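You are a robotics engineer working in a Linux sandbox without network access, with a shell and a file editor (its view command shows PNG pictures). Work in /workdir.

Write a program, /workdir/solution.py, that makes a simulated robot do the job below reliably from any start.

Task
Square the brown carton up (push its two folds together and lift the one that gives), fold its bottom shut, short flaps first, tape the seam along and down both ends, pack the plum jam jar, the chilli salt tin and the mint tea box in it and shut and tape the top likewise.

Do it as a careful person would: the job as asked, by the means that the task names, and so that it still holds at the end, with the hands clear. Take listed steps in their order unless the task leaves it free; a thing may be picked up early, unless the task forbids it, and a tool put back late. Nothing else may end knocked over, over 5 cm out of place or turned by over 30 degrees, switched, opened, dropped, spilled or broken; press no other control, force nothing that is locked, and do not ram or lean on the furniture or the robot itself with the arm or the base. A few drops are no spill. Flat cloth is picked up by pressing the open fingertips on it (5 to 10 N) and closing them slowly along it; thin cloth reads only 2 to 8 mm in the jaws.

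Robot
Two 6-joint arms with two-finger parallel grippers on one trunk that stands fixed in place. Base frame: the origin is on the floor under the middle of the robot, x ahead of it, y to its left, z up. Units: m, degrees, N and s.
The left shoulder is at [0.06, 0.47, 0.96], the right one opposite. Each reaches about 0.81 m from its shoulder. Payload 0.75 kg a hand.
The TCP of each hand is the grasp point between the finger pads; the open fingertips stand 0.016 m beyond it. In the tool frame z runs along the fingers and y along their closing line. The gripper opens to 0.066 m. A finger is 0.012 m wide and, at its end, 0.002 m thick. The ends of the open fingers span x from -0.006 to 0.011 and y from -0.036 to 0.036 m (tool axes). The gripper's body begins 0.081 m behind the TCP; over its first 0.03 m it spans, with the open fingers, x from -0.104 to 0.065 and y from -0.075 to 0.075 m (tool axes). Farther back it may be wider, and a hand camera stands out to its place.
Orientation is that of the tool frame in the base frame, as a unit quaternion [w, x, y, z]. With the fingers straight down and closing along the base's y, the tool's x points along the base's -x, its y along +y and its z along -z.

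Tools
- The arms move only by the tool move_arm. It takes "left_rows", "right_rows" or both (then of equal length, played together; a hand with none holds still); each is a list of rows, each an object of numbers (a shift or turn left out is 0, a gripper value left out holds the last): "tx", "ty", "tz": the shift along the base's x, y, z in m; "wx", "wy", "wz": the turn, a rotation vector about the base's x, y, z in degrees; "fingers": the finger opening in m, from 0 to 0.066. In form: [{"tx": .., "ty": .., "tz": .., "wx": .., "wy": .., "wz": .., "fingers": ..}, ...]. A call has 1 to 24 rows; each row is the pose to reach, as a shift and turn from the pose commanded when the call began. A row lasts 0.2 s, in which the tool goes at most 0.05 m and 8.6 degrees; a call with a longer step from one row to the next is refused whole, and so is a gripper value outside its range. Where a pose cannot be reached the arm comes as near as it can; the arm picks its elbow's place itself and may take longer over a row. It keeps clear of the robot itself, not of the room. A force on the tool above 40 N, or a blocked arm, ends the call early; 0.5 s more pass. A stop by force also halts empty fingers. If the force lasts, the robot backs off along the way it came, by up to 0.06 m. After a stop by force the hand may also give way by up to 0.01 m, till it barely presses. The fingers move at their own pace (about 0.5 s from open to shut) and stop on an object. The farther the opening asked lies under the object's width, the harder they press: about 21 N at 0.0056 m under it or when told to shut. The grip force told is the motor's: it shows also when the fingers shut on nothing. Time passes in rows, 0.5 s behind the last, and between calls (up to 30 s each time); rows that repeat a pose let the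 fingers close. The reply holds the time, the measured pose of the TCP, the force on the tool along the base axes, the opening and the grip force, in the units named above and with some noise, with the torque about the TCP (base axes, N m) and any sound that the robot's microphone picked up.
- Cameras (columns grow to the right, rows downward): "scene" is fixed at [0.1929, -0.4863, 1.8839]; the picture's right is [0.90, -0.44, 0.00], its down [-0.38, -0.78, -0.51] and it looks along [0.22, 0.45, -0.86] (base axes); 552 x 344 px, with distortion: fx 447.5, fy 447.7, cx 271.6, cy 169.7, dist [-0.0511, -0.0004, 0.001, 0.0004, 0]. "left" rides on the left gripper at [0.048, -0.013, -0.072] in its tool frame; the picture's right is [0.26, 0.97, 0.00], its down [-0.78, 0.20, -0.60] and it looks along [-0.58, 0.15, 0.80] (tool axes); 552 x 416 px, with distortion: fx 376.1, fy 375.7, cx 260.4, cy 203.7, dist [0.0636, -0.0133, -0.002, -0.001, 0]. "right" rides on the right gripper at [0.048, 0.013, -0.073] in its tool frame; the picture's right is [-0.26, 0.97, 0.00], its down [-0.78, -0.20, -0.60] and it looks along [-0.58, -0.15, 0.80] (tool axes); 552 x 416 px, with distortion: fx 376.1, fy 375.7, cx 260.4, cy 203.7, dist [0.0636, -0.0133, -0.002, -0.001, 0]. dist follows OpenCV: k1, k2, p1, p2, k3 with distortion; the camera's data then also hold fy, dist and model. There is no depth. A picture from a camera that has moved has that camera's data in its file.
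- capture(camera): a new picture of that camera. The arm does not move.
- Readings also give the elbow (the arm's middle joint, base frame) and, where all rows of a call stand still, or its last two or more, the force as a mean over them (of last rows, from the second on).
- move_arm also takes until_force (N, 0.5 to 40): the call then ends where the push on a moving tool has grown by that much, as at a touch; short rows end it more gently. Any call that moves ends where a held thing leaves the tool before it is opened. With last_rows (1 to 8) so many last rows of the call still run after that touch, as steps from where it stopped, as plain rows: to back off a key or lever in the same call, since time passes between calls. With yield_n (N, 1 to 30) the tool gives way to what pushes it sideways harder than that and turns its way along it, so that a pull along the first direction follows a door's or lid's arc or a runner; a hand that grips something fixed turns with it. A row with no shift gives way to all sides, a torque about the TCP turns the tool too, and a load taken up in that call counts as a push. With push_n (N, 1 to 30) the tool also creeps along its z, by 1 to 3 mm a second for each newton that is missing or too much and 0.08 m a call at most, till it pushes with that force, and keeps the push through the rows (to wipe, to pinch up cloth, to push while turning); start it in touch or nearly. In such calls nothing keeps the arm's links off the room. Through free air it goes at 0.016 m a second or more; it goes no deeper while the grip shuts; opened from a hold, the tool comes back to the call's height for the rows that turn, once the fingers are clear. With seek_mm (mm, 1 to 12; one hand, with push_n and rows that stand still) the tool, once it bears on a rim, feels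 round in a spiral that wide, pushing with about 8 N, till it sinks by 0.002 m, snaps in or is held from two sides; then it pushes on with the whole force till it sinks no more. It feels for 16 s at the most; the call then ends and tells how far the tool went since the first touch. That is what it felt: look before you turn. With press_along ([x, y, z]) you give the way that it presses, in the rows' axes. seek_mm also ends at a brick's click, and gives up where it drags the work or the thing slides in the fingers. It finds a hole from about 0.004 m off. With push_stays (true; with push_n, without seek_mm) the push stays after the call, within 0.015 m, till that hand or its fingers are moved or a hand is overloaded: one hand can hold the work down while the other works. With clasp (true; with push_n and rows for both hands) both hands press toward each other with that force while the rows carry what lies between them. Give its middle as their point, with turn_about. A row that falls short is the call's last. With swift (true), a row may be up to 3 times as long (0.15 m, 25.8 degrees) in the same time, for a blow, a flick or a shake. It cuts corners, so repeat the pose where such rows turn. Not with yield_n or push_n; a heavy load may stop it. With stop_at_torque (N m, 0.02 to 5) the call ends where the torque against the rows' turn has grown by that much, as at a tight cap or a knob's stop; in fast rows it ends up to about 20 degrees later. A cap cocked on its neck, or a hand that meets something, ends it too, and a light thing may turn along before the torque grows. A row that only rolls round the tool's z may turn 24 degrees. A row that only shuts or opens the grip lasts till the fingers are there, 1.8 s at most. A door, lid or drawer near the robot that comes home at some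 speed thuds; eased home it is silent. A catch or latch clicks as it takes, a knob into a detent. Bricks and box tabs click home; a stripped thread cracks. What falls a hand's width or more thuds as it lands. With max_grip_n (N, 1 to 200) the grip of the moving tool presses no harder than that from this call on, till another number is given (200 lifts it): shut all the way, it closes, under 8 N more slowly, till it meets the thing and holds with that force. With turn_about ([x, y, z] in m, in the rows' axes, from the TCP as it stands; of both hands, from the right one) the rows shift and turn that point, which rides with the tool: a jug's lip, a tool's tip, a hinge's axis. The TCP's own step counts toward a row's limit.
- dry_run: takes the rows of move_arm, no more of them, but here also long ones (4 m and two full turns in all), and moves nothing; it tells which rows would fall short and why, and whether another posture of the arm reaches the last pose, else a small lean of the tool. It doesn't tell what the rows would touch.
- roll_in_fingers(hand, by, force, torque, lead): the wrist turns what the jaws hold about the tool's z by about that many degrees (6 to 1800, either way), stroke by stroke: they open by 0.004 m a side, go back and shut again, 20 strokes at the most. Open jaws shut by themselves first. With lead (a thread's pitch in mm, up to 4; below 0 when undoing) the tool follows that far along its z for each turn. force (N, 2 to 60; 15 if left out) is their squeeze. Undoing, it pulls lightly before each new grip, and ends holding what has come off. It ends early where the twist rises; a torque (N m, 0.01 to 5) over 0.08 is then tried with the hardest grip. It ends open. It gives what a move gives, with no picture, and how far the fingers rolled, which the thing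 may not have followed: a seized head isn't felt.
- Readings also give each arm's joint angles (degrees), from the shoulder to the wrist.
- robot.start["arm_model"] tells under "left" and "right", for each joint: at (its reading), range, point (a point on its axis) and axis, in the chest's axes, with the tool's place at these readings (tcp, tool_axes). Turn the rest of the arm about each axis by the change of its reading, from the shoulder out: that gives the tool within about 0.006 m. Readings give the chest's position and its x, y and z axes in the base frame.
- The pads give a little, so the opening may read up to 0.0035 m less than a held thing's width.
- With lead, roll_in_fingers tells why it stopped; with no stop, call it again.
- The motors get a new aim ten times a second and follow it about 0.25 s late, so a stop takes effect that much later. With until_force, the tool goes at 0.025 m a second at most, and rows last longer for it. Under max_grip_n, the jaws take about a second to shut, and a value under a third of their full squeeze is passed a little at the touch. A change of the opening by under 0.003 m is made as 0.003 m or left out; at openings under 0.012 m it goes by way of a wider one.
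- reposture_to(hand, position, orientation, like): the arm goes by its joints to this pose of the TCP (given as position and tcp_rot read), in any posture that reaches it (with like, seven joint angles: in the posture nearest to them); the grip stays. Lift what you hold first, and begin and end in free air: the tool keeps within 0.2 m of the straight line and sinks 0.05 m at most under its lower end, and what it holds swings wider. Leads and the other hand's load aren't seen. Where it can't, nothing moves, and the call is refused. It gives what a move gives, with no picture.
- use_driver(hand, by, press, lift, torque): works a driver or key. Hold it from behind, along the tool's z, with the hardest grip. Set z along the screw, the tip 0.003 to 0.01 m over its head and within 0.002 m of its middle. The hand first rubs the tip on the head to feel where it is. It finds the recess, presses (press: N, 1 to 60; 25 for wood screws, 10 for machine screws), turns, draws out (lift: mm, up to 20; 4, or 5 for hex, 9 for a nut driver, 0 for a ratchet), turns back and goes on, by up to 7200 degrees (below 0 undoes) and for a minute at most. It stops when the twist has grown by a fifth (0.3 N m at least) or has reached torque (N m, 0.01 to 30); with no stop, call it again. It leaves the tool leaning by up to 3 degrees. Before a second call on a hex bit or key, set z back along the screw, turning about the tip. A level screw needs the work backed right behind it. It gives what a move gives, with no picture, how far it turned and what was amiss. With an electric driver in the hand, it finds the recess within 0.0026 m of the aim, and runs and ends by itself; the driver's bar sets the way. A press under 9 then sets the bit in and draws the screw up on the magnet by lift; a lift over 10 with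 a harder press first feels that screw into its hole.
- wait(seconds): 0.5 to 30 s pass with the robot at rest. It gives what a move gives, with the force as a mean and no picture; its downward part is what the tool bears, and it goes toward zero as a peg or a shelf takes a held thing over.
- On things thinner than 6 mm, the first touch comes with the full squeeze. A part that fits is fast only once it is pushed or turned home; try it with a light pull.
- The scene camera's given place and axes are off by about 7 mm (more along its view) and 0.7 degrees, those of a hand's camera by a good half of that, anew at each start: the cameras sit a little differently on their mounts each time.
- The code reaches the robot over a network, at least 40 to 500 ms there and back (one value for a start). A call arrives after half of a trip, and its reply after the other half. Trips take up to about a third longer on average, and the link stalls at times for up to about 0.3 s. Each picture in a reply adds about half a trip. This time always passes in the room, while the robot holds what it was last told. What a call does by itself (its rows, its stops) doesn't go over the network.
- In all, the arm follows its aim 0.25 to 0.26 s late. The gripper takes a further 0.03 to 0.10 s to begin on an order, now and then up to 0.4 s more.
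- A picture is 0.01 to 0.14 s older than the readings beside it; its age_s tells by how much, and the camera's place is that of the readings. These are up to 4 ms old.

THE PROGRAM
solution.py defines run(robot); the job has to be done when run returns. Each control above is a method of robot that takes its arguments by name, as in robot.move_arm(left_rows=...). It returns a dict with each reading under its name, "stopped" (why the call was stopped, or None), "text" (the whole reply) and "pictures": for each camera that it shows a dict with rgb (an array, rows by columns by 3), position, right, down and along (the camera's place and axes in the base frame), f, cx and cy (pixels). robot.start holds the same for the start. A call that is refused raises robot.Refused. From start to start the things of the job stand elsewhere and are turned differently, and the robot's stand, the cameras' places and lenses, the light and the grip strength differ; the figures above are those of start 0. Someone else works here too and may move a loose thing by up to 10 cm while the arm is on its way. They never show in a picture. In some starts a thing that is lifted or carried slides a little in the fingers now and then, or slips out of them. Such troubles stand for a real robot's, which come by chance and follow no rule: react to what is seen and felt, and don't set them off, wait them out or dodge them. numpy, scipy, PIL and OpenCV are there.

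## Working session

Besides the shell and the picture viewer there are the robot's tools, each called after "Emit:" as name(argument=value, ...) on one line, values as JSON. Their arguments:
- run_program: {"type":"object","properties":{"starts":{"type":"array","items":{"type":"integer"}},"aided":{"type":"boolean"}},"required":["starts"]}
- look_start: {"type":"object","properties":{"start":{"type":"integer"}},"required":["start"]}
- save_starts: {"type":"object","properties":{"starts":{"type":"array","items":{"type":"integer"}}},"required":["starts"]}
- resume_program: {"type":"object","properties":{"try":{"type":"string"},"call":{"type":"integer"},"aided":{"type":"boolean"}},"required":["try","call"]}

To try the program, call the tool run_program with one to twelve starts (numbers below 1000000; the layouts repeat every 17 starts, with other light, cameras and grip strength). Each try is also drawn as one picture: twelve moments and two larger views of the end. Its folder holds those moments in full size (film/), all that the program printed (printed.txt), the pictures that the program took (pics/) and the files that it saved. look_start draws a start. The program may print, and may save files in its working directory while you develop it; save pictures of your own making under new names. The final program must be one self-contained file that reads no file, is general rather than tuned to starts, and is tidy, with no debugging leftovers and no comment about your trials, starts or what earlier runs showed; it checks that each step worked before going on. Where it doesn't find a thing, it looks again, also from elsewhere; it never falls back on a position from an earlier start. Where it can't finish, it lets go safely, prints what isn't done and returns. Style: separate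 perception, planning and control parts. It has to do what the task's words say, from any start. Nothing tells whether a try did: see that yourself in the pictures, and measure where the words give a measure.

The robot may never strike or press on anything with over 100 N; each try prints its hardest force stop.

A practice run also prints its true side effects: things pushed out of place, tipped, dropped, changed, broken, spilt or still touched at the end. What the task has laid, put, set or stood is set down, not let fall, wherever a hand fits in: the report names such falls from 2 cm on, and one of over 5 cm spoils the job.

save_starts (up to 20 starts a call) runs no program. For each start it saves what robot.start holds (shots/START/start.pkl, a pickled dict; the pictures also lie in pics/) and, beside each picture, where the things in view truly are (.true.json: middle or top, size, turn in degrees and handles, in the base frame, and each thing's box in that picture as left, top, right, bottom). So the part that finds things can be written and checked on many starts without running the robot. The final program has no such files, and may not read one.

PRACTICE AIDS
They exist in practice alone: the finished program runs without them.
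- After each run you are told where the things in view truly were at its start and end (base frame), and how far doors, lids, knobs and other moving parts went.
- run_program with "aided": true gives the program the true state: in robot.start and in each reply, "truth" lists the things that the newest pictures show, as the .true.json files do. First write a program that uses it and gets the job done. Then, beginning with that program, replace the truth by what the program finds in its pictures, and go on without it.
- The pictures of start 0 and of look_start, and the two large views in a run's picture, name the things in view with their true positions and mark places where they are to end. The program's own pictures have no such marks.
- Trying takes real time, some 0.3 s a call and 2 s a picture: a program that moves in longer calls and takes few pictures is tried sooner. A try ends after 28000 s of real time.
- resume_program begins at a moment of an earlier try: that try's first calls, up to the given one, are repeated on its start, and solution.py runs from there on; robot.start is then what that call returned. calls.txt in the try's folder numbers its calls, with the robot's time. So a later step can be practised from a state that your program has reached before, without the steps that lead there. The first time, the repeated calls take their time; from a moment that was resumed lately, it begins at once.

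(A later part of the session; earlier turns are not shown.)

```bash
cd /workdir; cat src/e_control.py dev/harness.py dev/lib.py
```

```text
# ======================================================================================
# Control
# ======================================================================================

FRICTION = vec(0.2, 0.7, 0.4, 0.2, 0.14, 0.33)      # degrees by which each joint trails its aim
STIFFNESS = vec(100, 265, 227, 25, 50, 12)          # N m for a radian


def sag(hand, q):
    """How far the arm's own weight turns each joint, with the opposite sign."""
    _, R, joints, axes = chain(hand, q)
    upper, fore, tool = rz(-SIDE[hand] * q[0]) @ ry(q[1]), unit(joints[3] - joints[2]), R[:, 2]
    levers = np.array([0 * Z, 1.13 * upper[:, 2] + 0.12 * upper[:, 0] + 0.52 * fore + 0.2 * tool,
                       0.53 * fore + 0.1 * tool, 0.64 * tool - 0.06 * R[:, 0], 0.33 * tool - 0.04 * R[:, 0], 0 * Z])
    return (axes * np.cross(levers, Z)).sum(1)


@dataclass
class Arm:
    """What an arm was last told, and what is known of its errors and its load."""
    hand: str
    goal: np.ndarray                    # true joint angles aimed at
    opening: float
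    offsets: np.ndarray                 # true less read joint angles
    way: np.ndarray                     # the way each joint last moved, from -1 to 1
    bias: np.ndarray                    # correction learnt in this posture
    base: np.ndarray                    # true less modelled place of the whole arm
    push: np.ndarray                    # force that it is meant to exert
    load: Load = NO_LOAD
    sent: Pose = None                   # pose last commanded
    sure: bool = False                  # whether that pose is known exactly

    def command(self):
        """Pose to command so that the soft arm comes to rest at its goal and exerts its push."""
        q, R, weight = self.goal, forward(self.hand, self.goal).R, self.load.weight * Z
        moment = np.cross(R @ self.load.centre, weight) + np.cross(R @ self.load.contact, self.push)
        give = np.degrees(jacobian(self.hand, q).T @ np.r_[weight + self.push, moment] / STIFFNESS)
        return forward(self.hand, q - self.offsets + sag(self.hand, q) + FRICTION * self.way + self.bias + give)


class Arms:
    """Moves both arms by true poses."""

    def __init__(self, robot):
        self.robot, self.reply, self.heard = robot, robot.start, ""
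        self.arm = {hand: Arm(hand, self.read(hand), OPEN, *np.zeros((3, 6)), *np.zeros((2, 3))) for hand in SIDE}
        for arm in self.arm.values():
            arm.sent = arm.command()

    def read(self, hand):
        return np.delete(self.reply[hand + "_joint angles"], 2)

    def joints(self, hand):
        return self.read(hand) + self.arm[hand].offsets

    def width(self, hand):
        return self.reply[hand + "_gripper_width"]

    def force(self, hand):
        return vec(*self.reply[hand + "_contact_force"])

    def pose(self, hand):
        return shifted(forward(hand, self.joints(hand), self.width(hand)), self.arm[hand].base)

    def goal(self, hand):
        return shifted(forward(hand, self.arm[hand].goal, self.arm[hand].opening), self.arm[hand].base)

    def lack(self, hand):
        """From where a hand is to where it is meant to be."""
        return self.goal(hand).p - self.pose(hand).p

    def parts(self, hand, loaded):
        arm = self.arm[hand]
        return [part + arm.base for part in arm_parts(hand, self.joints(hand), self.width(hand),
                                                      arm.load.parts if loaded else ())]

    def set_errors(self, hand, offsets, base):
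        arm = self.arm[hand]
        arm.goal, arm.offsets, arm.base = arm.goal + offsets - arm.offsets, offsets, base

    def carry(self, hand, load):
        self.arm[hand].load = load

    def note(self, reply):
        self.reply = reply
        self.heard += "".join(line for line in reply["text"].split("\n") if line.startswith("heard"))

    def wait(self, seconds):
        self.note(self.robot.wait(seconds=seconds))

    def play(self, rows, push=None, **options):
        """Sends rows of (joint angles, opening), split where a row would be too long. A push builds up gently."""
        orders = []
        state = {hand: replace(self.arm[hand]) for hand in rows[0]}
        changes = {hand: (push or {}).get(hand, 0 * Z) - arm.push for hand, arm in state.items()}
        ramp = 1 + int(max(map(np.linalg.norm, changes.values())) / 3)
        for number, row in enumerate(rows + rows[-1:] * (ramp - len(rows))):
            before, state = state, {hand: replace(arm) for hand, arm in state.items()}
            for hand, arm in state.items():
                q, arm.opening = row[hand]
                arm.way, arm.goal = np.clip(arm.way + (q - arm.goal) / 0.15, -1, 1), q
                arm.push = arm.push + changes[hand] / ramp * (number < ramp)
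                arm.sent = arm.command()
            count = 1 + int(max(max(np.linalg.norm(arm.sent.p - before[hand].sent.p) / 0.048,
                                    np.linalg.norm(to_rotvec(arm.sent.R @ before[hand].sent.R.T)) / 8.3)
                                for hand, arm in state.items()))
            orders += [{hand: replace(arm, sent=between(before[hand].sent, arm.sent, index / count))
                        for hand, arm in state.items()} for index in range(1, count + 1)]
        for first in range(0, len(orders), 21):
            self.send(orders[first:first + 21], options)

    def send(self, orders, options):
        keys = ("tx", "ty", "tz", "wx", "wy", "wz", "fingers")
        rows = {}
        for hand in orders[0]:
            origin = self.arm[hand].sent
            rows[hand + "_rows"] = [
                dict(zip(keys, map(float, (*arm.sent.p - origin.p, *to_rotvec(arm.sent.R @ origin.R.T), arm.opening))))
                for arm in (order[hand] for order in orders)]
        self.note(self.robot.move_arm(**rows, **options))
        self.arm.update(orders[-1])
        if self.reply["stopped"] or "out of reach" in self.reply["text"]:
            for hand in orders[0]:
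                arm = self.arm[hand]
                arm.goal, arm.push, arm.sure = self.joints(hand), 0 * Z, False
                arm.sent = arm.command()
            raise Trouble(f"a move was cut short: {self.reply['stopped'] or 'out of reach'}")

    def follow(self, steps, speed=0.035, turn=7, push=None, **options):
        """Takes the hands through steps of poses, at so many metres and degrees a row."""
        start = {hand: self.arm[hand].goal for hand in steps[0]}
        steps = [{hand: shifted(pose, -self.arm[hand].base) for hand, pose in step.items()} for step in steps]
        self.play(sample_motion(start, steps, speed, turn), push, **options)

    def move(self, hand, *poses, push=None, **options):
        self.follow([{hand: pose} for pose in poses], push=None if push is None else {hand: push}, **options)

    def shift(self, shifts, **options):
        self.follow([{hand: shifted(self.goal(hand), shift) for hand, shift in shifts.items()}], **options)

    def grip(self, hands, opening, **options):
        self.play([{hand: (self.arm[hand].goal, opening) for hand in hands}], **options)

    def settle(self, *hands):
        """Works off what the joints lack of their aim. For free air only."""
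        for _ in range(3):
            late = [hand for hand in hands if np.linalg.norm(self.lack(hand)) > 0.0015]
            if not late:
                return
            for hand in late:
                arm = self.arm[hand]
                lack = arm.goal - self.joints(hand)
                lack[np.abs(lack) < 0.06] = 0
                arm.way = np.where(lack, np.sign(lack), arm.way)
                arm.bias = np.clip(arm.bias + 0.8 * lack, -0.8, 0.8)
            self.play([{hand: (self.arm[hand].goal, self.arm[hand].opening) for hand in late}])

    def reposture(self, hand, q):
        """Goes to joint angles by an absolute command, after which the commanded pose is known again."""
        arm = replace(self.arm[hand], goal=q, way=np.sign(q - self.arm[hand].goal), bias=np.zeros(6), push=0 * Z)
        sent = arm.command()
        x, y, z, w = map(float, Rotation.from_matrix(sent.R).as_quat())
        self.note(self.robot.reposture_to(hand=hand, position=sent.p.tolist(), orientation=[w, x, y, z],
                                          like=np.insert(q, 2, 0).tolist()))
        self.arm[hand] = replace(arm, sent=sent, sure=not self.reply["stopped"])
        if self.reply["stopped"]:
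            raise Trouble(f"a move was cut short: {self.reply['stopped']}")

    def posture(self, hand, pose, flipped=False):
        return postures(hand, reachable(hand, shifted(pose, -self.arm[hand].base)))[flipped]

    def travel(self, targets, boxes):
        """Takes each hand round the boxes to a pose or to joint angles."""
        ends = {hand: self.posture(hand, end) if isinstance(end, Pose) else end for hand, end in targets.items()}
        bodies = {hand: Body(arm.goal, getattr(targets.get(hand), "opening", arm.opening), arm.load)
                  for hand, arm in self.arm.items()}
        for rows in plan_travel(bodies, ends, ROOM + boxes):
            for hand in rows[0]:
                self.arm[hand].bias = np.zeros(6)
            self.play(rows)


# ---- development harness ----
import pickle, traceback, glob, os, time, sys, functools
np.set_printoptions(precision=4, suppress=True, linewidth=250)
DEV = open('dev.txt', 'w', buffering=1)
def log(*a): print(*a, file=DEV)
def mm(v): return '[' + ' '.join('%.0f' % (1000 * x) for x in v) + ']'
def ints(v): return '[' + ' '.join('?' if x is None else '%.0f' % x for x in v) + ']'
def true_carton(T, like):
    g = lambda n: T.get('brown carton ' + n)
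    l, r, f = g('left wall'), g('right wall'), T.get('brown carton')
    if not (l or r): return None
    w, sign = (l, 1) if l else (r, -1)
    if w['centre'][2] < .755:
        yaw = heading(-vec(*w['axis'])); return Flat(vec(*w['centre'][:2], TABLE) - rz(yaw) @ vec(0, .105 * sign, 0), yaw)
    if l and r: a, b = vec(*l['centre']), vec(*r['centre']); c = (a + b) / 2; yaw = wrap(heading(a - b) - 90)
    elif f: yaw = wrap(f['yaw'] + 90); c = vec(*w['centre']) - rz(yaw) @ Y * .107 * sign
    else: return None
    l = w
    att = 'lying' if abs(l['axis'][2]) < .7 else 'upright' if l['axis'][2] * UPSIGN > 0 else 'bottom up'
    names = dict(lying=('bottom', 'top', ('left', 'right', 'front', 'back')), upright=('top', 'bottom', ('left', 'right', 'back', 'front')))
    up, lo, ws = names['upright' if att == 'upright' else 'lying']
    fl = lambda e, d: tuple((g(f'{w} {e} flap') or {}).get('now', x if like else None) for w, x in zip(ws, d))
    sh = (90 - l['now']) * (-1 if att == 'upright' else 1)
    return Carton(c, yaw, att, sh, fl(up, getattr(like, 'upper', (0,) * 4)), fl(lo, getattr(like, 'lower', (0,) * 4)), getattr(like, 'play', (0,) * 4))
UPSIGN = -1
def true_gun(T):
    g = T.get('red tape gun')
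    if g: return Gun(vec(*g['centre']) + rz(g['yaw']) @ vec(.1415, -.0505, 0), g['yaw'])
def true_item(T, i):
    if i.name in T: return Standing(vec(*T[i.name]['centre'][:2], T[i.name]['foot_top_z'][1]), wrap(T[i.name]['yaw'], 90), i)
def show(t):
    if t is None: return 'None'
    s = f'{mm(t.centre)} {t.yaw:.1f}'
    return s + (f' {t.attitude[:3]} {t.shear:.0f} {ints(t.upper)}' if isinstance(t, Carton) else '')
class Rec:
    def __init__(s, robot):
        s.r = robot; s.start = robot.start; s.Refused = robot.Refused; s.log = []; s.truth = {}; s.fresh = {}; s.calls = 0; s.last = robot.start; s.job = None; s.where = []; s.see(robot.start)
    def see(s, r):
        if r.get('truth'): s.fresh.update({t['name']: t for t in r['truth']}); s.truth.update(s.fresh); s.tc = true_carton(s.fresh, None) or getattr(s, 'tc', None)
    def __getattr__(s, name):
        def call(**k):
            try: r = getattr(s.r, name)(**k)
            except s.Refused as e: log('   REFUSED', name, e); s.calls += 1; raise
            s.calls += 1
            if name == 'capture':
                s.see(r); p = r['pictures'][k['camera']]
                s.log.append(dict(camera=k['camera'], picture={a: b for a, b in p.items() if a != 'rgb'}, jpg=cv2.imencode('.png', p['rgb'])[1], reply={a: b for a, b in s.last.items() if a not in ('pictures', 'truth')}, truth=r.get('truth'), where='/'.join(s.where), state=state(s.job)))
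            else:
                s.last = r; s.fresh = {}; s.see(r)
                odd = [l[:170] for l in r['text'].split('\n') if not l.startswith(('left_', 'right_', 'chest', 't:', 'left joints', 'right joints', 'stops so'))]
                s.odd = ' '.join(odd).replace('heard: ', '')
                if odd and name != 'move_arm': log('   !', r['t'], odd)
            return r
        return call
    def save(s): pickle.dump(s.log, open('log.pkl', 'wb'))
def state(j):
    with np.printoptions(precision=9, threshold=10 ** 9, linewidth=10 ** 6):
        return repr((dict((k, v) for k, v in vars(j).items() if k not in ('arms', 'eyes', 'robot')), {h: replace(a, load=a.load._replace(parts=())) for h, a in j.arms.arm.items()}, j.eyes.errors))
def restore(j, text, reply):
    d, j.arms.arm, j.eyes.errors = eval(text, dict(globals(), array=np.array)); vars(j).update(d); j.arms.reply = reply
    if j.hold: j.arms.carry(LEFT, gun_load(j.hold))
STATES = []
def traced(name, f):
    @functools.wraps(f)
    def g(s, *a, **k):
        r = s.arms.robot; r.where.append(name)
        STATES.append((r.calls, '/'.join(r.where), state(s), {a: b for a, b in s.arms.reply.items() if a not in ('pictures', 'truth')}))
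        log(f'> {r.calls} t={s.arms.reply["t"]:.0f} {"/".join(r.where)} pic {len(r.log)}')
        try: return f(s, *a, **k)
        except Trouble as e:
            if not hasattr(e, 'told'): e.told = 1; log('TROUBLE', name, e)
            raise
        finally: r.where.pop()
    return g
QUIET = ('steps', 'obstacles', 'expect', 'travel', 'step_aside', 'locate', 'approach', 'approach_carton', 'roll', 'roller', 'at_work', 'long_hover', 'see_carton', 'see_gun', 'see_thing', 'attempt')
for cls in (Bench, Job):
    for n_, f_ in list(vars(cls).items()):
        if callable(f_) and not n_.startswith('_') and n_ not in QUIET: setattr(cls, n_, traced(n_, f_))
def gunstate(j):
    r = j.arms.robot; g = r.fresh.get('red tape gun'); c = getattr(r, 'tc', None)
    if not g or not isinstance(c, Carton): return ''
    o = vec(*c.centre[:2], c.centre[2] + .0505); C = c.axes.T @ (vec(*g['centre']) - o); H = c.axes.T @ (vec(*g['handles'][0]) - o); d = H - C
    lam = np.degrees(np.arctan2(d[1], d[2])) - 10.3; G = rx(-lam) @ np.column_stack([-Z, -Y, -X]); p = C + G @ vec(.1415, -.0505, 0); p[0] = C[0] + (C[0] - H[0]) * 1.45
    return f"TRUE {mm(p)} lean {lam:.0f} tilt {g['tilt']}"
_send = Arms.send
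def send(s, orders, options):
    try: _send(s, orders, options)
    finally:
        if WATCH: s.robot.see(s.robot.r.capture(camera=SCENE)); s.robot.calls += 1
        f = sys._getframe(1)
        while f and f.f_code.co_name in ('play', 'follow', 'move', 'shift', 'grip', 'settle', 'travel', 'roll', 'step_aside'): last = f.f_code.co_name; f = f.f_back
        j = s.robot.job; c = true_carton(s.robot.fresh, None); taping = j.hold and any('tape_' in w for w in s.robot.where)
        log(f'   {s.robot.calls} {f.f_code.co_name} {last} n{len(orders)}', *[f'{h[0].upper()} lack{mm(s.lack(h))} F{ints(s.force(h))} w{1000 * s.width(h):.0f}' for h in SIDE if h in orders[0]],
            'roller ' + mm(j.roller()) + ' ' + gunstate(j) if taping else '', '| ' + show(c) + (ints(c.lower) if WATCH else '') if c else '', '!' + s.robot.odd if s.robot.odd else '')
Arms.send = send
_locate = Bench.locate
def locate(s, name, find, guesses, hands, spare):
    r = s.arms.robot; shares = []; t0 = time.process_time(); n0 = len(r.log)
    def spy(*a):
        out = find(*a); shares.append(round(float(out[1]), 2)); return out
    try: found = _locate(s, name, spy, guesses, hands, spare)
    except Trouble:
        found = None
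        if not SUBST: log(f'  = {name} pics {n0}.. shares {shares} NOT FOUND'); raise
    g = guesses[0]; T = r.fresh
    true = true_carton(T, found or g) if name == 'carton' else true_gun(T) if name == 'tape gun' else true_item(T, g.item)
    bad = true is not None and (found is None or type(found) != type(true) or np.linalg.norm((found.centre - true.centre)[:2]) > .012 or getattr(found, 'attitude', 0) != getattr(true, 'attitude', 0)
                                or ((not isinstance(true, Standing) or true.item.square) and abs(wrap(found.yaw - true.yaw, 90 if isinstance(true, Standing) else 360)) > 6)
                                or (isinstance(true, Carton) and np.abs(np.subtract(found.upper, true.upper)).max() > 20))
    log(f'  = {name} pics {n0}.. shares {shares} cpu {time.process_time() - t0:.1f} found {show(found)} true {show(true)}', 'BAD' * bool(bad))
    if bad and SUBST:
        if isinstance(true, Carton): true = replace(true, centre=vec(*true.centre[:2], (found or g).centre[2] if (found or g).attitude == true.attitude else MIDDLE_HEIGHT[true.attitude]))
        return true
    if found is None: raise Trouble(name + ' not found')
    return found
Bench.locate = locate
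_find_hold = find_hold
def find_hold(views, hand, hold):
    out = _find_hold(views, hand, hold); log(f'  = hold {out[0].along:.4f} {out[0].depth:.4f} {out[0].swing:.1f} share {out[1]:.2f}'); return out
SUBST, RESUME, CODE, WATCH = False, None, None, False
_run, _init = run, Job.__init__
def init(s, robot): _init(s, robot); robot.job = s
Job.__init__ = init
def run(robot):
    r = Rec(robot)
    try:
        if RESUME:
            j = Job(r) if 'left_joint angles' in r.start else None
            calls, where, text, reply = next(x for x in pickle.load(open(glob.glob(f'/workdir/runs/{RESUME[0]}/states.pkl')[0], 'rb')) if x[0] == RESUME[1])
            if j is None: r.start = r.last = reply; j = Job(r)
            restore(j, text, reply); r.calls = calls; CODE(j)
        elif CODE: CODE(Job(r))
        else: _run(r)
    except Exception as e:
        log(traceback.format_exc() if not isinstance(e, Trouble) else repr(e)); print('EXC', '/'.join(f.name for f in traceback.extract_tb(e.__traceback__) if f.name != 'g'), repr(e))
    r.save(); pickle.dump(STATES, open('states.pkl', 'wb'))
def from_step(j, name):
    names = [n for n, _ in j.steps()]
    for n, step in j.steps()[next(i for i, n in enumerate(names) if name in n):]:
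        if not j.attempt(n, step): return
import glob,pickle,json,os,sys,time
for f in sorted(glob.glob('/workdir/src/[a-f]_*.py')): exec(compile(open(f).read(),f,'exec'))
np.set_printoptions(precision=3,suppress=True,linewidth=200)
def truths(n):
    T={}
    for f in glob.glob(f'/workdir/shots/{n}/pics/*.true.json'):
        t=json.load(open(f)); T.update({a['name']:a for a in (t if isinstance(t,list) else t['things'])})
    return T
def true_flat(T):
    for k,d in (('back wall',-.075),('left wall',.105),('right wall',-.105)):
        w=T.get('brown carton '+k)
        if w:
            yaw=heading(-vec(*w['axis'])); return Flat(vec(*w['centre'][:2],TABLE)-rz(yaw)@vec(0,d,0),yaw)
def true_gun(T):
    g=T.get('red tape gun')
    if g: return Gun(vec(*g['centre'])+rz(g['yaw'])@vec(.1415,-.0505,0),g['yaw'])
def true_items(T):
    return {i.name:Standing(vec(*T[i.name]['centre'][:2],T[i.name]['foot_top_z'][1]),wrap(T[i.name]['yaw'],90),i) for i in ITEMS if i.name in T}
def save(ims,cols=3,scale=1.,out='/workdir/tmp/m.png'):
    ims=[cv2.resize(np.ascontiguousarray(i),None,fx=scale,fy=scale,interpolation=cv2.INTER_CUBIC if scale>1 else cv2.INTER_AREA) for i in ims]
    h=max(i.shape[0] for i in ims); w=max(i.shape[1] for i in ims); W=np.zeros((h*((len(ims)+cols-1)//cols),w*min(cols,len(ims)),3),'u1')
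    for k,i in enumerate(ims): W[k//cols*h:k//cols*h+i.shape[0],k%cols*w:k%cols*w+i.shape[1]]=i if i.ndim==3 else i[...,None]
    cv2.imwrite(out,W[...,::-1])
def start(n): return pickle.load(open(f'/workdir/shots/{n}/start.pkl','rb'))
def load(run):
    L=pickle.load(open(glob.glob(f'/workdir/runs/{run}*/log.pkl')[0],'rb'))
    for v in L: v['picture']['rgb']=cv2.imdecode(v.pop('jpg'),1); v['T']={t['name']:t for t in v['truth'] or []}
    return L
ERR0={LEFT:np.zeros(15),RIGHT:np.zeros(15),'scene':np.zeros(6)}
def mkview(v,E=ERR0):
    r=v['reply']; q={h:np.delete(r[h+'_joint angles'],2) for h in SIDE}
    parts=[p for h in SIDE for p in arm_parts(h,q[h]+E[h][6:12],r[h+'_gripper_width'])]
    w=View(v['camera'],v['picture'],q.get(v['camera']),E[v['camera']],parts); w.rgb=v['picture']['rgb']; return w
def draw(w,edges=None,boxes=(),k=1,col=(0,255,0)):
    im=cv2.resize(w.rgb,None,fx=k,fy=k,interpolation=cv2.INTER_CUBIC); m=cv2.resize(w.free,None,fx=k,fy=k)<.5; im[m]=im[m]*.7+vec(0,0,70)
    if edges is not None:
        for u in w.camera.project(edges.points[w.sees(edges.points,boxes)]): cv2.circle(im,tuple(np.round((u+.5)*k-.5).astype(int)),1,col,-1)
    return im if w.name=='scene' else im[::-1,::-1]
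def startview(n,cam='scene'):
    s=start(n); return mkview(dict(camera=cam,picture=s['pictures'][cam],reply=s))
RUNS62=(102,105,109,110,113,117)
def load62(n):
    L=load(f'062_start{n}'); E=pickle.load(open(f'/workdir/tmp/E{n}.pkl','rb')); T={}
    for v in L: T.update(v['T'])
    return L,E,T
def st(v): return eval(v['state'],dict(globals(),array=np.array))
def lview(v):
    d,arms,E=st(v); return mkview(v,E)
def pics(run,idx,cols=3,scale=1.):
    L=load(run); save([L[i]['picture']['rgb'] if L[i]['camera']=='scene' else L[i]['picture']['rgb'][::-1,::-1] for i in idx],cols,scale); return L
```

```bash
cd /workdir; cat src/c_perception.py src/c_perception2.py
```

```text
# ======================================================================================
# Perception
# ======================================================================================

SCENE = "scene"
STEP, DARK_LINE, DARKER_LEFT = range(3)         # how an edge looks in a picture
TURNS = 12                                      # directions in which edges are mapped
FAINT, BOLD = 0.03, 0.12                        # least contrast of an edge of card, and of a coloured thing

Edges = namedtuple("Edges", "points along kind contrast")
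Match = namedtuple("Match", "index pixels normals tried")


@dataclass(frozen=True)
class Camera:
    position: np.ndarray
    axes: np.ndarray                            # right, down and along, as columns
    focal: np.ndarray
    middle: np.ndarray
    distortion: np.ndarray

    def project(self, points):
        local = (points - self.position) @ self.axes
        depth = np.maximum(local[..., 2], 1e-3)
        x, y = local[..., 0] / depth, local[..., 1] / depth
        k1, k2, p1, p2 = self.distortion[:4]
        r2 = np.minimum(x * x + y * y, 1.5)
        scale = 1 + r2 * (k1 + r2 * k2)
        return np.stack([x * scale + 2 * p1 * x * y + p2 * (r2 + 2 * x * x),
                         y * scale + 2 * p2 * x * y + p1 * (r2 + 2 * y * y)], -1) * self.focal + self.middle

    def moved(self, shift, turn, about):
        return replace(self, position=about + shift + turn @ (self.position - about), axes=turn @ self.axes)


def sample(image, pixels):
    """The image's values at any array of pixels; zero outside it."""
    flat = pixels.reshape(-1, 2).astype(np.float32)
    rows = np.vstack([flat, np.zeros((-len(flat) % 1024, 2), np.float32)]).reshape(-1, 1024, 2)
    values = cv2.remap(image, rows, None, cv2.INTER_LINEAR)
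    return values.reshape(-1, *image.shape[2:])[:len(flat)].reshape(pixels.shape[:-1] + image.shape[2:])


def blur(image, sigma):
    return cv2.GaussianBlur(image, (0, 0), sigma)


class View:
    """A picture, where its camera is, and which of its pixels the robot does not hide."""

    def __init__(self, name, picture, joints, errors, hiding):
        self.name, self.joints = name, joints
        u, _, v = np.linalg.svd(np.column_stack([picture["right"], picture["down"], picture["along"]]))
        self.given = Camera(vec(*picture["position"]), u @ v, vec(picture["f"], picture.get("fy", picture["f"])),
                            vec(picture["cx"], picture["cy"]), vec(*picture.get("dist", np.zeros(5))))
        self.camera = self.corrected(errors)
        self.log = blur(np.log(picture["rgb"].astype(np.float32) + 12), 0.7)
        free = np.ones(self.log.shape[:2], np.uint8)
        for part in hiding:
            ahead = part[(part - self.camera.position) @ self.camera.axes[:, 2] > 0.015]
            if len(ahead) > 2:
                cv2.fillConvexPoly(free, cv2.convexHull(self.camera.project(ahead).astype(np.int32)), 0)
        margin = 7 if name == SCENE else 31
        self.free = cv2.erode(free, np.ones((margin, margin))).astype(np.float32)

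    def corrected(self, errors):
        """The camera, given the errors (mm and degrees) of its mount and of its arm's joints and place."""
        camera = self.given
        camera = camera.moved(camera.axes @ errors[:3] / 1000, from_rotvec(camera.axes @ errors[3:6]), camera.position)
        if self.name == SCENE:
            return camera
        read, true = forward(self.name, self.joints), forward(self.name, self.joints + errors[6:12])
        return camera.moved(true.p - read.p + errors[12:] / 1000, true.R @ read.R.T, read.p)

    def scale(self, point):
        """Pixels to the metre at a point."""
        return self.camera.focal[0] / np.linalg.norm(point - self.camera.position)

    def sees(self, points, boxes=()):
        """Which points are in the picture, with neither the robot nor a box before them."""
        seen = sample(self.free, self.camera.project(points)) > 0.99
        for box in boxes:
            start = (points - box.centre) @ box.axes
            ray = (self.camera.position - points) @ box.axes + 1e-12
            ends = (np.stack([-box.half, box.half])[:, None] * 0.999 - start) / ray
            enter, leave = ends.min(0).max(1), ends.max(0).min(1)
            seen &= (enter > leave) | (leave * np.linalg.norm(ray, axis=1) < 0.001)
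        return seen

    def tints(self, points):
        """How much redder than green, and greener than blue, the picture is at points than the table is."""
        table = TABLE * Z + table_grid((0.3, -0.5), (0.7, 0.55), 0.02)
        wood = sample(self.log, self.camera.project(table[self.sees(table)]))
        wood = np.median(wood, 0) if len(wood) > 40 else vec(0.33, 0.2, 0)
        return -np.diff(sample(self.log, self.camera.project(points)) - wood, axis=-1)

    def edge_maps(self, slack, contrast):
        """How much an edge of each direction stands out within so many pixels of each pixel."""
        smooth = blur(self.log, max(0.6, slack / 4))
        dx, dy = (cv2.Sobel(smooth, -1, *order) / 8 for order in ((1, 0), (0, 1)))
        xx, xy, yy = (blur((a * b).sum(2), max(1.0, slack / 3)) for a, b in ((dx, dx), (dx, dy), (dy, dy)))
        size = np.sqrt(np.hypot(xx - yy, 2 * xy))
        strength = size / (size + 0.4 * contrast / max(1.0, slack / 4)) * self.free
        direction = np.degrees(np.arctan2(2 * xy, xx - yy)) / 2
        maps = []
        for turn in np.arange(TURNS) * 180 / TURNS:
            found = blur((strength * np.exp(-(wrap(direction - turn, 180) / 14) ** 2)).astype(np.float32), slack / 2)
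            maps.append((found - blur(found, 3 * slack)) * self.free)
        return np.vstack(maps)


def line_edges(segments, contrast):
    """Edges from (start, end, kind) triples."""
    rows = []
    for start, end, kind in segments:
        start, run = vec(*start), vec(*end) - start
        count = max(2, round(np.linalg.norm(run) / 0.008))
        rows += [(start + run * (index + 0.5) / count, unit(run), kind, contrast) for index in range(count)]
    return Edges(*map(np.array, zip(*rows)))


def circle_segments(centre, radius, kind, count=16):
    corners = [vec(*centre) + rz(360 * index / count) @ X * radius * 1.012 for index in range(count + 1)]
    return [(start, end, kind) for start, end in zip(corners, corners[1:])]


def placed(edges, origin, axes):
    return edges._replace(points=origin + edges.points @ axes.T, along=edges.along @ axes.T)


def picked(edges, index):
    return Edges(*(field[index] for field in edges))


def flat_edges():
    """Outline, slots and creases of the flat carton's upper layer."""
    def at(x, y):
        return x, y, FLAT_TOP - TABLE - 0.035 * max(y - 0.03, 0)

    segments = [(at(-0.04, 0.03), at(0.04, 0.03), DARK_LINE)]
    for s in (1, -1):
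        near, far = sorted((s * 0.055, s * 0.115))
        segments += [(at(s * 0.1235, -0.175), at(s * 0.1235, 0.025), STEP),
                     (at(near, -0.177), at(far, -0.177), STEP), (at(near, 0.177), at(far, 0.177), STEP),
                     (at(near, 0.027), at(far, 0.027), DARKER_LEFT), (at(far, 0.033), at(near, 0.033), DARKER_LEFT),
                     (at(s * LONG_CREASE, -0.175), at(s * LONG_CREASE, 0.025), DARK_LINE),
                     (at(s * SHORT_CREASE, 0.035), at(s * SHORT_CREASE, 0.175), DARK_LINE)]
    return line_edges(segments, FAINT)


FLAT_EDGES = flat_edges()


def image_normals(camera, edges):
    """Pixels of the edge points, and the unit vectors to the left of the edges there."""
    pixels = camera.project(edges.points)
    along = camera.project(edges.points + 0.001 * edges.along) - pixels
    along /= np.linalg.norm(along, axis=-1, keepdims=True) + 1e-9
    return pixels, along[..., ::-1] * (1, -1)


def match_edges(view, edges, boxes, reach):
    """Finds each visible edge point within so many pixels across its edge."""
    index = np.flatnonzero(view.sees(edges.points, boxes))
    if not len(index):
        return Match(index, np.zeros((0, 2)), np.zeros((0, 2)), 0)
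    edges = picked(edges, index)
    pixels, normals = image_normals(view.camera, edges)
    wide = int(np.clip(0.0035 * view.scale(edges.points.mean(0)), 2, 5))
    across, along = np.arange(-reach - wide, reach + wide + 1), np.arange(-wide, wide + 1)
    grid = (pixels[:, None, None] + across[:, None, None] * normals[:, None, None]
            + along[:, None] * (normals[:, ::-1] * (1, -1))[:, None, None])
    colour = sample(view.log, grid).mean(2)
    light, count = colour.mean(2), 2 * reach + 1
    change = colour[:, wide + 1:][:, :count] - colour[:, wide - 1:][:, :count]
    line = (light[:, :count] + light[:, -count:]) / 2 - light[:, wide:-wide]
    response = np.choose(edges.kind[:, None], [np.linalg.norm(change, axis=2), line, -change.mean(2)])
    best = (response * (1 - 0.5 * np.linspace(-1, 1, count) ** 2)).argmax(1)
    before, peak, after = (response[np.arange(len(best)), np.clip(best + k, 0, count - 1)] for k in (-1, 0, 1))
    offset = best - reach + np.clip(0.5 * (before - after) / np.minimum(before - 2 * peak + after, -1e-6), -1, 1)
    free = sample(view.free, grid[:, :, wide]).min(1) > 0.99
    good = free & (best > 0) & (best < count - 1) & (peak > edges.contrast)
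    return Match(index[good], (pixels + normals * offset[:, None])[good], normals[good], free.sum())


def fit_edges(views, model, spread, reaches, camera=lambda view, values: view.camera):
    """Fits values, zero beforehand give or take their spread, so that a model's edges lie on those in the views.

    model(values) gives edges and the boxes that may hide them. Returns the values, their uncertainty,
    and for each view how many edge points were confirmed and how many were looked for.
    """
    values = np.zeros(len(spread))

    def misses(values):
        points = model(values)[0].points
        return [((camera(view, values).project(points[match.index]) - match.pixels) * match.normals).sum(1)
                for view, match in zip(views, matches)]

    for reach in reaches:
        edges, boxes = model(values)
        matches = [match_edges(view, edges, boxes, max(2, round(reach * (0.5 if view.name == SCENE else 1))))
                   for view in views]
        noise = np.concatenate([np.full(len(match.index), max(0.8, reach / 4) * (0.6 if view.name == SCENE else 1))
                                for view, match in zip(views, matches)])
        miss = np.concatenate(misses(values)) / noise
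        slopes = np.column_stack([(np.concatenate(misses(values + 0.01 * step)) / noise - miss) / 0.01
                                  for step in np.diag(spread)])
        change = np.zeros(len(spread))
        for softness in (1e4, 300, 30, 6, 2, 1, 1, 1):
            weighted = slopes.T / (1 + (miss + slopes @ change) ** 2 / softness) / 4
            covariance = np.linalg.inv(weighted @ slopes + np.eye(len(spread)))
            change = -covariance @ (weighted @ miss + values / spread)
        values = values + change * spread
        for view in views:
            view.camera = camera(view, values)
    counts = [((np.abs(miss) < (1.0 if view.name == SCENE else 2.0)).sum(), match.tried)
              for view, miss, match in zip(views, misses(values), matches)]
    return values, np.sqrt(np.diag(covariance)) * spread, np.array(counts)


def edge_scores(view, maps, edges, shifts):
    """How well a view's edge maps bear out edges, for each of many shifts of them."""
    normals = image_normals(view.camera, edges)[1]
    turn = np.round(np.degrees(np.arctan2(normals[:, 1], normals[:, 0])) * TURNS / 180).astype(int) % TURNS
    pixels = view.camera.project(edges.points + shifts[:, None])
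    height = view.free.shape[0]
    inside = (pixels[..., 1] > 0) & (pixels[..., 1] < height - 1)
    pixels[..., 1] += turn * height
    return (sample(maps, pixels) * inside).sum(1)


def table_grid(low, high, step):
    return np.array(list(product(np.arange(low[0], high[0] + 1e-6, step), np.arange(low[1], high[1] + 1e-6, step), [0])))


def nudged(thing, values):
    """The thing shifted by the first two values and turned by the third."""
    return replace(thing, centre=thing.centre + vec(*values[:2], 0), yaw=wrap(thing.yaw + values[2]))


def search(views, shape, thing, shifts, turns, step, keep, weights=1):
    """The few best poses, all unlike each other, among weighted shifts and turns of a thing with that shape."""
    scores = np.zeros((len(turns), len(shifts)))
    for view in views:
        maps = view.edge_maps(max(1.5, 0.7 * step * view.scale(thing.centre)), shape(thing)[0].contrast.min())
        for row, turn in zip(scores, turns):
            edges, boxes = shape(nudged(thing, (0, 0, turn)))
            edges = picked(edges, slice(None, None, 2))
            if boxes:
                edges = picked(edges, view.sees(edges.points, boxes))
            if len(edges.points):
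                row += edge_scores(view, maps, edges, shifts)
    scores *= weights
    found = []
    for _ in range(keep):
        turn, shift = np.unravel_index(scores.argmax(), scores.shape)
        found.append(nudged(thing, (*shifts[shift, :2], turns[turn])))
        scores[np.ix_(np.abs(wrap(turns - turns[turn])) < 13, np.linalg.norm(shifts - shifts[shift], axis=1) < 2.5 * step)] = -9
    return found


def flat_shape(flat):
    return placed(FLAT_EDGES, flat.centre, flat.axes), ()


def fit_pose(views, shape, thing, reaches=(8, 6, 4, 3)):
    """The thing moved onto its edges in the views, and the share of its edge points that confirm it."""
    values, _, counts = fit_edges(views, lambda values: shape(nudged(thing, values)), vec(0.01, 0.01, 5), reaches)
    return nudged(thing, values), counts[:, 0].sum() / max(counts[:, 1].sum(), 0.5 * len(shape(thing)[0].points))


def find_flat(views):
    """The flat carton anywhere on the table."""
    guesses = search(views, flat_shape, Flat(TABLE * Z, 0), table_grid((0.26, -0.2), (0.62, 0.3), 0.01),
                     np.arange(-180, 180, 4.0), 0.01, 6)
    return max((fit_pose(views, flat_shape, guess) for guess in guesses), key=lambda fit: fit[1])


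HAND_SPREAD = vec(4, 4, 4, 0.45, 0.45, 0.45, 1, 1, 1, 3, 3, 4, 2.5, 2.5, 1.5)
ERROR_SPREAD = {SCENE: vec(6, 6, 9, 0.7, 0.7, 0.7), LEFT: HAND_SPREAD, RIGHT: HAND_SPREAD}


def register(view, flat):
    """Moves a hand's camera to where it sees the flat carton as its picture does. Tells how well that went."""
    fits, given = [], view.camera
    for guess in search([view], flat_shape, flat, table_grid((-0.06, -0.06), (0.06, 0.06), 0.006),
                        np.arange(-14, 14.1, 2), 0.008, 3):
        view.camera = first = given.moved(flat.centre - guess.centre, rz(flat.yaw - guess.yaw), guess.centre)
        counts = fit_edges([view], lambda values: flat_shape(flat), vec(0.01, 0.01, 0.015, 4, 4, 4), (14, 10, 7, 5, 4),
                           lambda _, values: first.moved(values[:3], from_rotvec(values[3:]), flat.centre))[2][0]
        fits.append((counts[0] / max(counts[1], 80), view.camera))
        view.camera = given
    share, view.camera = max(fits, key=lambda fit: fit[0])
    return share


def calibrate(scene, hand_views, flat):
    """Errors of the cameras' mounts and of the joints, and the true place of the flat carton that all views show."""
    views = [scene] + [view for view in hand_views if register(view, flat) > 0.55]
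    ends = np.cumsum([3] + [len(spread) for spread in ERROR_SPREAD.values()])

    def errors(values):
        return dict(zip(ERROR_SPREAD, np.split(values, ends)[1:]))

    values, _, counts = fit_edges(views, lambda values: flat_shape(nudged(flat, values)),
                                  np.r_[0.03, 0.03, 3, np.concatenate(list(ERROR_SPREAD.values()))], (5, 10, 6, 4, 4),
                                  lambda view, values: view.corrected(errors(values)[view.name]))
    agreeing = [view.name for view, (good, tried) in zip(views, counts) if good > 0.5 * tried]
    if SCENE not in agreeing or min(map(agreeing.count, SIDE)) < 5:
        raise Trouble("the views of the flat carton do not agree")
    return errors(values), nudged(flat, values)


def gun_edges():
    """Rims of the roll, its core and the roller, and the edges of the handle."""
    rim = GUN_ROLL + 0.024 * Z
    segments = (circle_segments(rim, 0.0535, STEP, 20) + circle_segments(rim, 0.0363, DARK_LINE, 20)
                + circle_segments(0.024 * Z, 0.0125, STEP, 6))
    segments += [((-0.288, y, z), (-0.172, y, z), STEP) for y in (0.023, 0.044) for z in (0.0155, -0.0155)]
    segments += [((x, 0.026, 0.014), (x, 0.041, 0.014), STEP) for x in (-0.294, -0.167)]
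    return line_edges(segments, BOLD)


GUN_EDGES = gun_edges()
GUN_RED = (0.74, -0.11)
GUN_RED_SPOTS = np.array([vec(x, 0.0335, 0.015) for x in np.linspace(-0.28, -0.18, 6)]
                         + [GUN_ROLL + rz(turn) @ vec(0.024, 0, 0.024) for turn in range(0, 360, 60)])


def gun_shape(gun, axes=None):
    axes = gun.axes if axes is None else axes
    handle = GUN_BOXES[1]
    return placed(GUN_EDGES, gun.centre, axes), [Box(gun.centre + axes @ handle.centre, axes, handle.half - 0.002)]


def top_shape(thing):
    """Rim of the top of a thing to pack."""
    half = thing.item.half
    sides = [(rz(turn) @ vec(half, -half, 0), rz(turn) @ vec(half, half, 0), STEP) for turn in range(0, 360, 90)]
    rim = line_edges(sides if thing.item.square else circle_segments(0 * Z, half, STEP), BOLD)
    return placed(rim, thing.centre, thing.axes), ()


def panel_edges(faces, ticks):
    """Sides and end of a panel whose half sizes are one, on some of its faces."""
    def spread(count):
        return (np.arange(count) + 0.5) * 2 / count - 1

    rows = [(vec(side, up, face), Y, STEP, FAINT) for face in faces for side in (-1, 1) for up in spread(6)]
    rows += [(vec(along, 1, face), X, STEP, FAINT) for face in faces for along in spread(ticks)]
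    return Edges(*map(np.array, zip(*rows)))


WALL_EDGES, FLAP_EDGES = panel_edges((-1,), 12), panel_edges((-1, 1), 12)


def panel_shape(box, edges):
    return placed(edges._replace(points=edges.points * box.half), box.centre, box.axes)


def carton_shape(carton):
    boxes = carton.panels()
    parts = [panel_shape(box, WALL_EDGES if index < 4 else FLAP_EDGES) for index, box in enumerate(boxes)]
    return Edges(*map(np.concatenate, zip(*parts))), boxes


def shifts_within(radius, step):
    grid = table_grid((-radius, -radius), (radius, radius), step)
    return grid[np.linalg.norm(grid, axis=1) <= radius + 1e-6]


def best_fit(fits):
    return max(fits, key=lambda fit: fit[1])


def find_near(views, shape, thing, radius, turn):
    """The thing within that many metres and degrees of where it was, and how well the views confirm it."""
    step = float(np.clip(radius / 8, 0.004, 0.008))
    guesses = search(views, shape, thing, shifts_within(radius, step), np.linspace(-turn, turn, 2 * round(turn / 4) + 1),
                     step, 2 if radius < 0.05 else 5)
    return best_fit(fit_pose(views, shape, guess, (12, 8, 6, 4)) for guess in guesses)


def likeness(views, tint, spots, places):
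    """How well the views show a tint at all of some spots round each of many places, from 0 to 1."""
    total, count = 0, 1e-3
    for view in views:
        points = places[:, None] + spots
        red, green = np.moveaxis(view.tints(points) - tint, -1, 0)
        seen = view.sees(points.reshape(-1, 3)).reshape(red.shape)
        total += (seen * np.exp(-((red - 0.3 * green) / (0.11 + 0.15 * abs(tint[0]))) ** 2 - (green / 0.4) ** 2)).sum(1)
        count += seen.sum(1)
    return total / np.maximum(count, len(spots) / 2)


def find_gun(views, gun, radius, turn):
    """The tape gun, by its red parts and its edges, within that many metres and degrees of where it was."""
    def redness(gun, shifts):
        return likeness(views, GUN_RED, GUN_RED_SPOTS @ gun.axes.T, gun.centre + shifts) ** 2

    step = float(np.clip(radius / 8, 0.004, 0.008))
    shifts, turns = shifts_within(radius, step), np.arange(-turn, turn + 1, 4.0)
    guesses = search(views, gun_shape, gun, shifts, turns, step, 3,
                     np.array([redness(nudged(gun, (0, 0, angle)), shifts) for angle in turns]))
    fits = [fit_pose(views, gun_shape, guess, (14, 10, 6, 4)) for guess in guesses]
    return best_fit((found, min(share, redness(found, np.zeros((1, 3)))[0] * 2)) for found, share in fits)


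def find_standing(views, thing, radius):
    """A thing to pack, by its tint and its rim, within that many metres of where it was."""
    def alike(places):
        return likeness(views, thing.item.tint, np.array([rz(turn) @ X * 0.018 for turn in range(0, 360, 30)]), places)

    step = 0.004 if radius < 0.15 else 0.006
    shifts = shifts_within(radius, step)
    turns = np.arange(-45, 45, 7.5) if thing.item.square else np.zeros(1)
    guesses = search(views, top_shape, thing, shifts, turns, step, 4, alike(thing.centre + shifts))
    fits = [fit_pose(views, top_shape, guess, (14, 10, 6, 4)) for guess in guesses]
    return best_fit((found, share * alike(found.centre[None])[0] ** 0.3) for found, share in fits)


def bent(carton, values):
    """The carton nudged by three values, sheared by the fourth, and with its upper flaps turned by the rest."""
    shear = carton.shear + values[3]
    rise = HALF_SHORT * (cosd(shear) - cosd(carton.shear)) * (carton.attitude == "lying")
    moved = nudged(carton, values)
    return replace(moved, centre=moved.centre + rise * Z, shear=shear, upper=tuple(carton.upper + values[4:]))


def scan_flaps(views, carton):
    """The carton with each upper flap at the angle, within its play, that the views bear out best."""
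    maps = [view.edge_maps(max(1.5, 0.003 * view.scale(carton.centre)), FAINT) for view in views]

    def score(option):
        boxes = option.panels()
        edges = panel_shape(boxes[4 + wall], FLAP_EDGES)
        seen = [picked(edges, view.sees(edges.points, boxes)) for view in views]
        return sum(edge_scores(*parts, np.zeros((1, 3)))[0] for parts in zip(views, maps, seen) if len(parts[2].points))

    for wall in (INNER, OUTER, FAR, NEAR):
        turns = sorted(np.arange(-carton.play[wall], carton.play[wall] + 1, 4.0), key=abs)
        carton = max((bent(carton, np.eye(8)[4 + wall] * turn) for turn in turns), key=score)
    return carton


def find_carton(views, carton, radius):
    """The carton, flat or squared, within that many metres of where it was, and how well the views confirm it."""
    turn = 8 if radius < 0.05 else 40
    if carton.attitude == "flat":
        return find_near(views, flat_shape, carton, radius, turn)
    carton = scan_flaps(views, find_near(views, carton_shape, carton, radius, turn)[0])
    values, _, counts = fit_edges(views, lambda values: carton_shape(bent(carton, values)),
                                  vec(0.01, 0.01, 4, 4, *np.clip(carton.play, 0.5, 5)), (10, 8, 6, 4))
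    return bent(carton, values), counts[:, 0].sum() / max(counts[:, 1].sum(), 100)


def find_hold(views, hand, hold):
    """How the gun hangs in the hand that has this pose."""
    def changed(values):
        return Hold(hold.along + values[0], hold.depth + values[1], hold.swing + values[2])

    def model(values):
        return gun_shape(Gun(hand.p + hand.R @ changed(values).roller, 0), hand.R @ changed(values).axes)

    values, _, counts = fit_edges(views, model, vec(0.006, 0.002, 1.5), (20, 14, 8, 6, 4))
    return changed(values), counts[:, 0].sum() / max(counts[:, 1].sum(), 30)


class Eyes:
    """Takes pictures and knows the errors of the cameras."""

    def __init__(self, robot, arms):
        self.robot, self.arms = robot, arms
        self.errors = {name: np.zeros(len(spread)) for name, spread in ERROR_SPREAD.items()}

    def view(self, name, loads=True):
        picture = self.robot.capture(camera=name)["pictures"][name]
        hiding = [part for hand in SIDE for part in self.arms.parts(hand, loads)]
        return View(name, picture, None if name == SCENE else self.arms.read(name), self.errors[name], hiding)

    def views(self, hands, loads=True):
        return [self.view(name, loads) for name in (SCENE, *hands)]
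```

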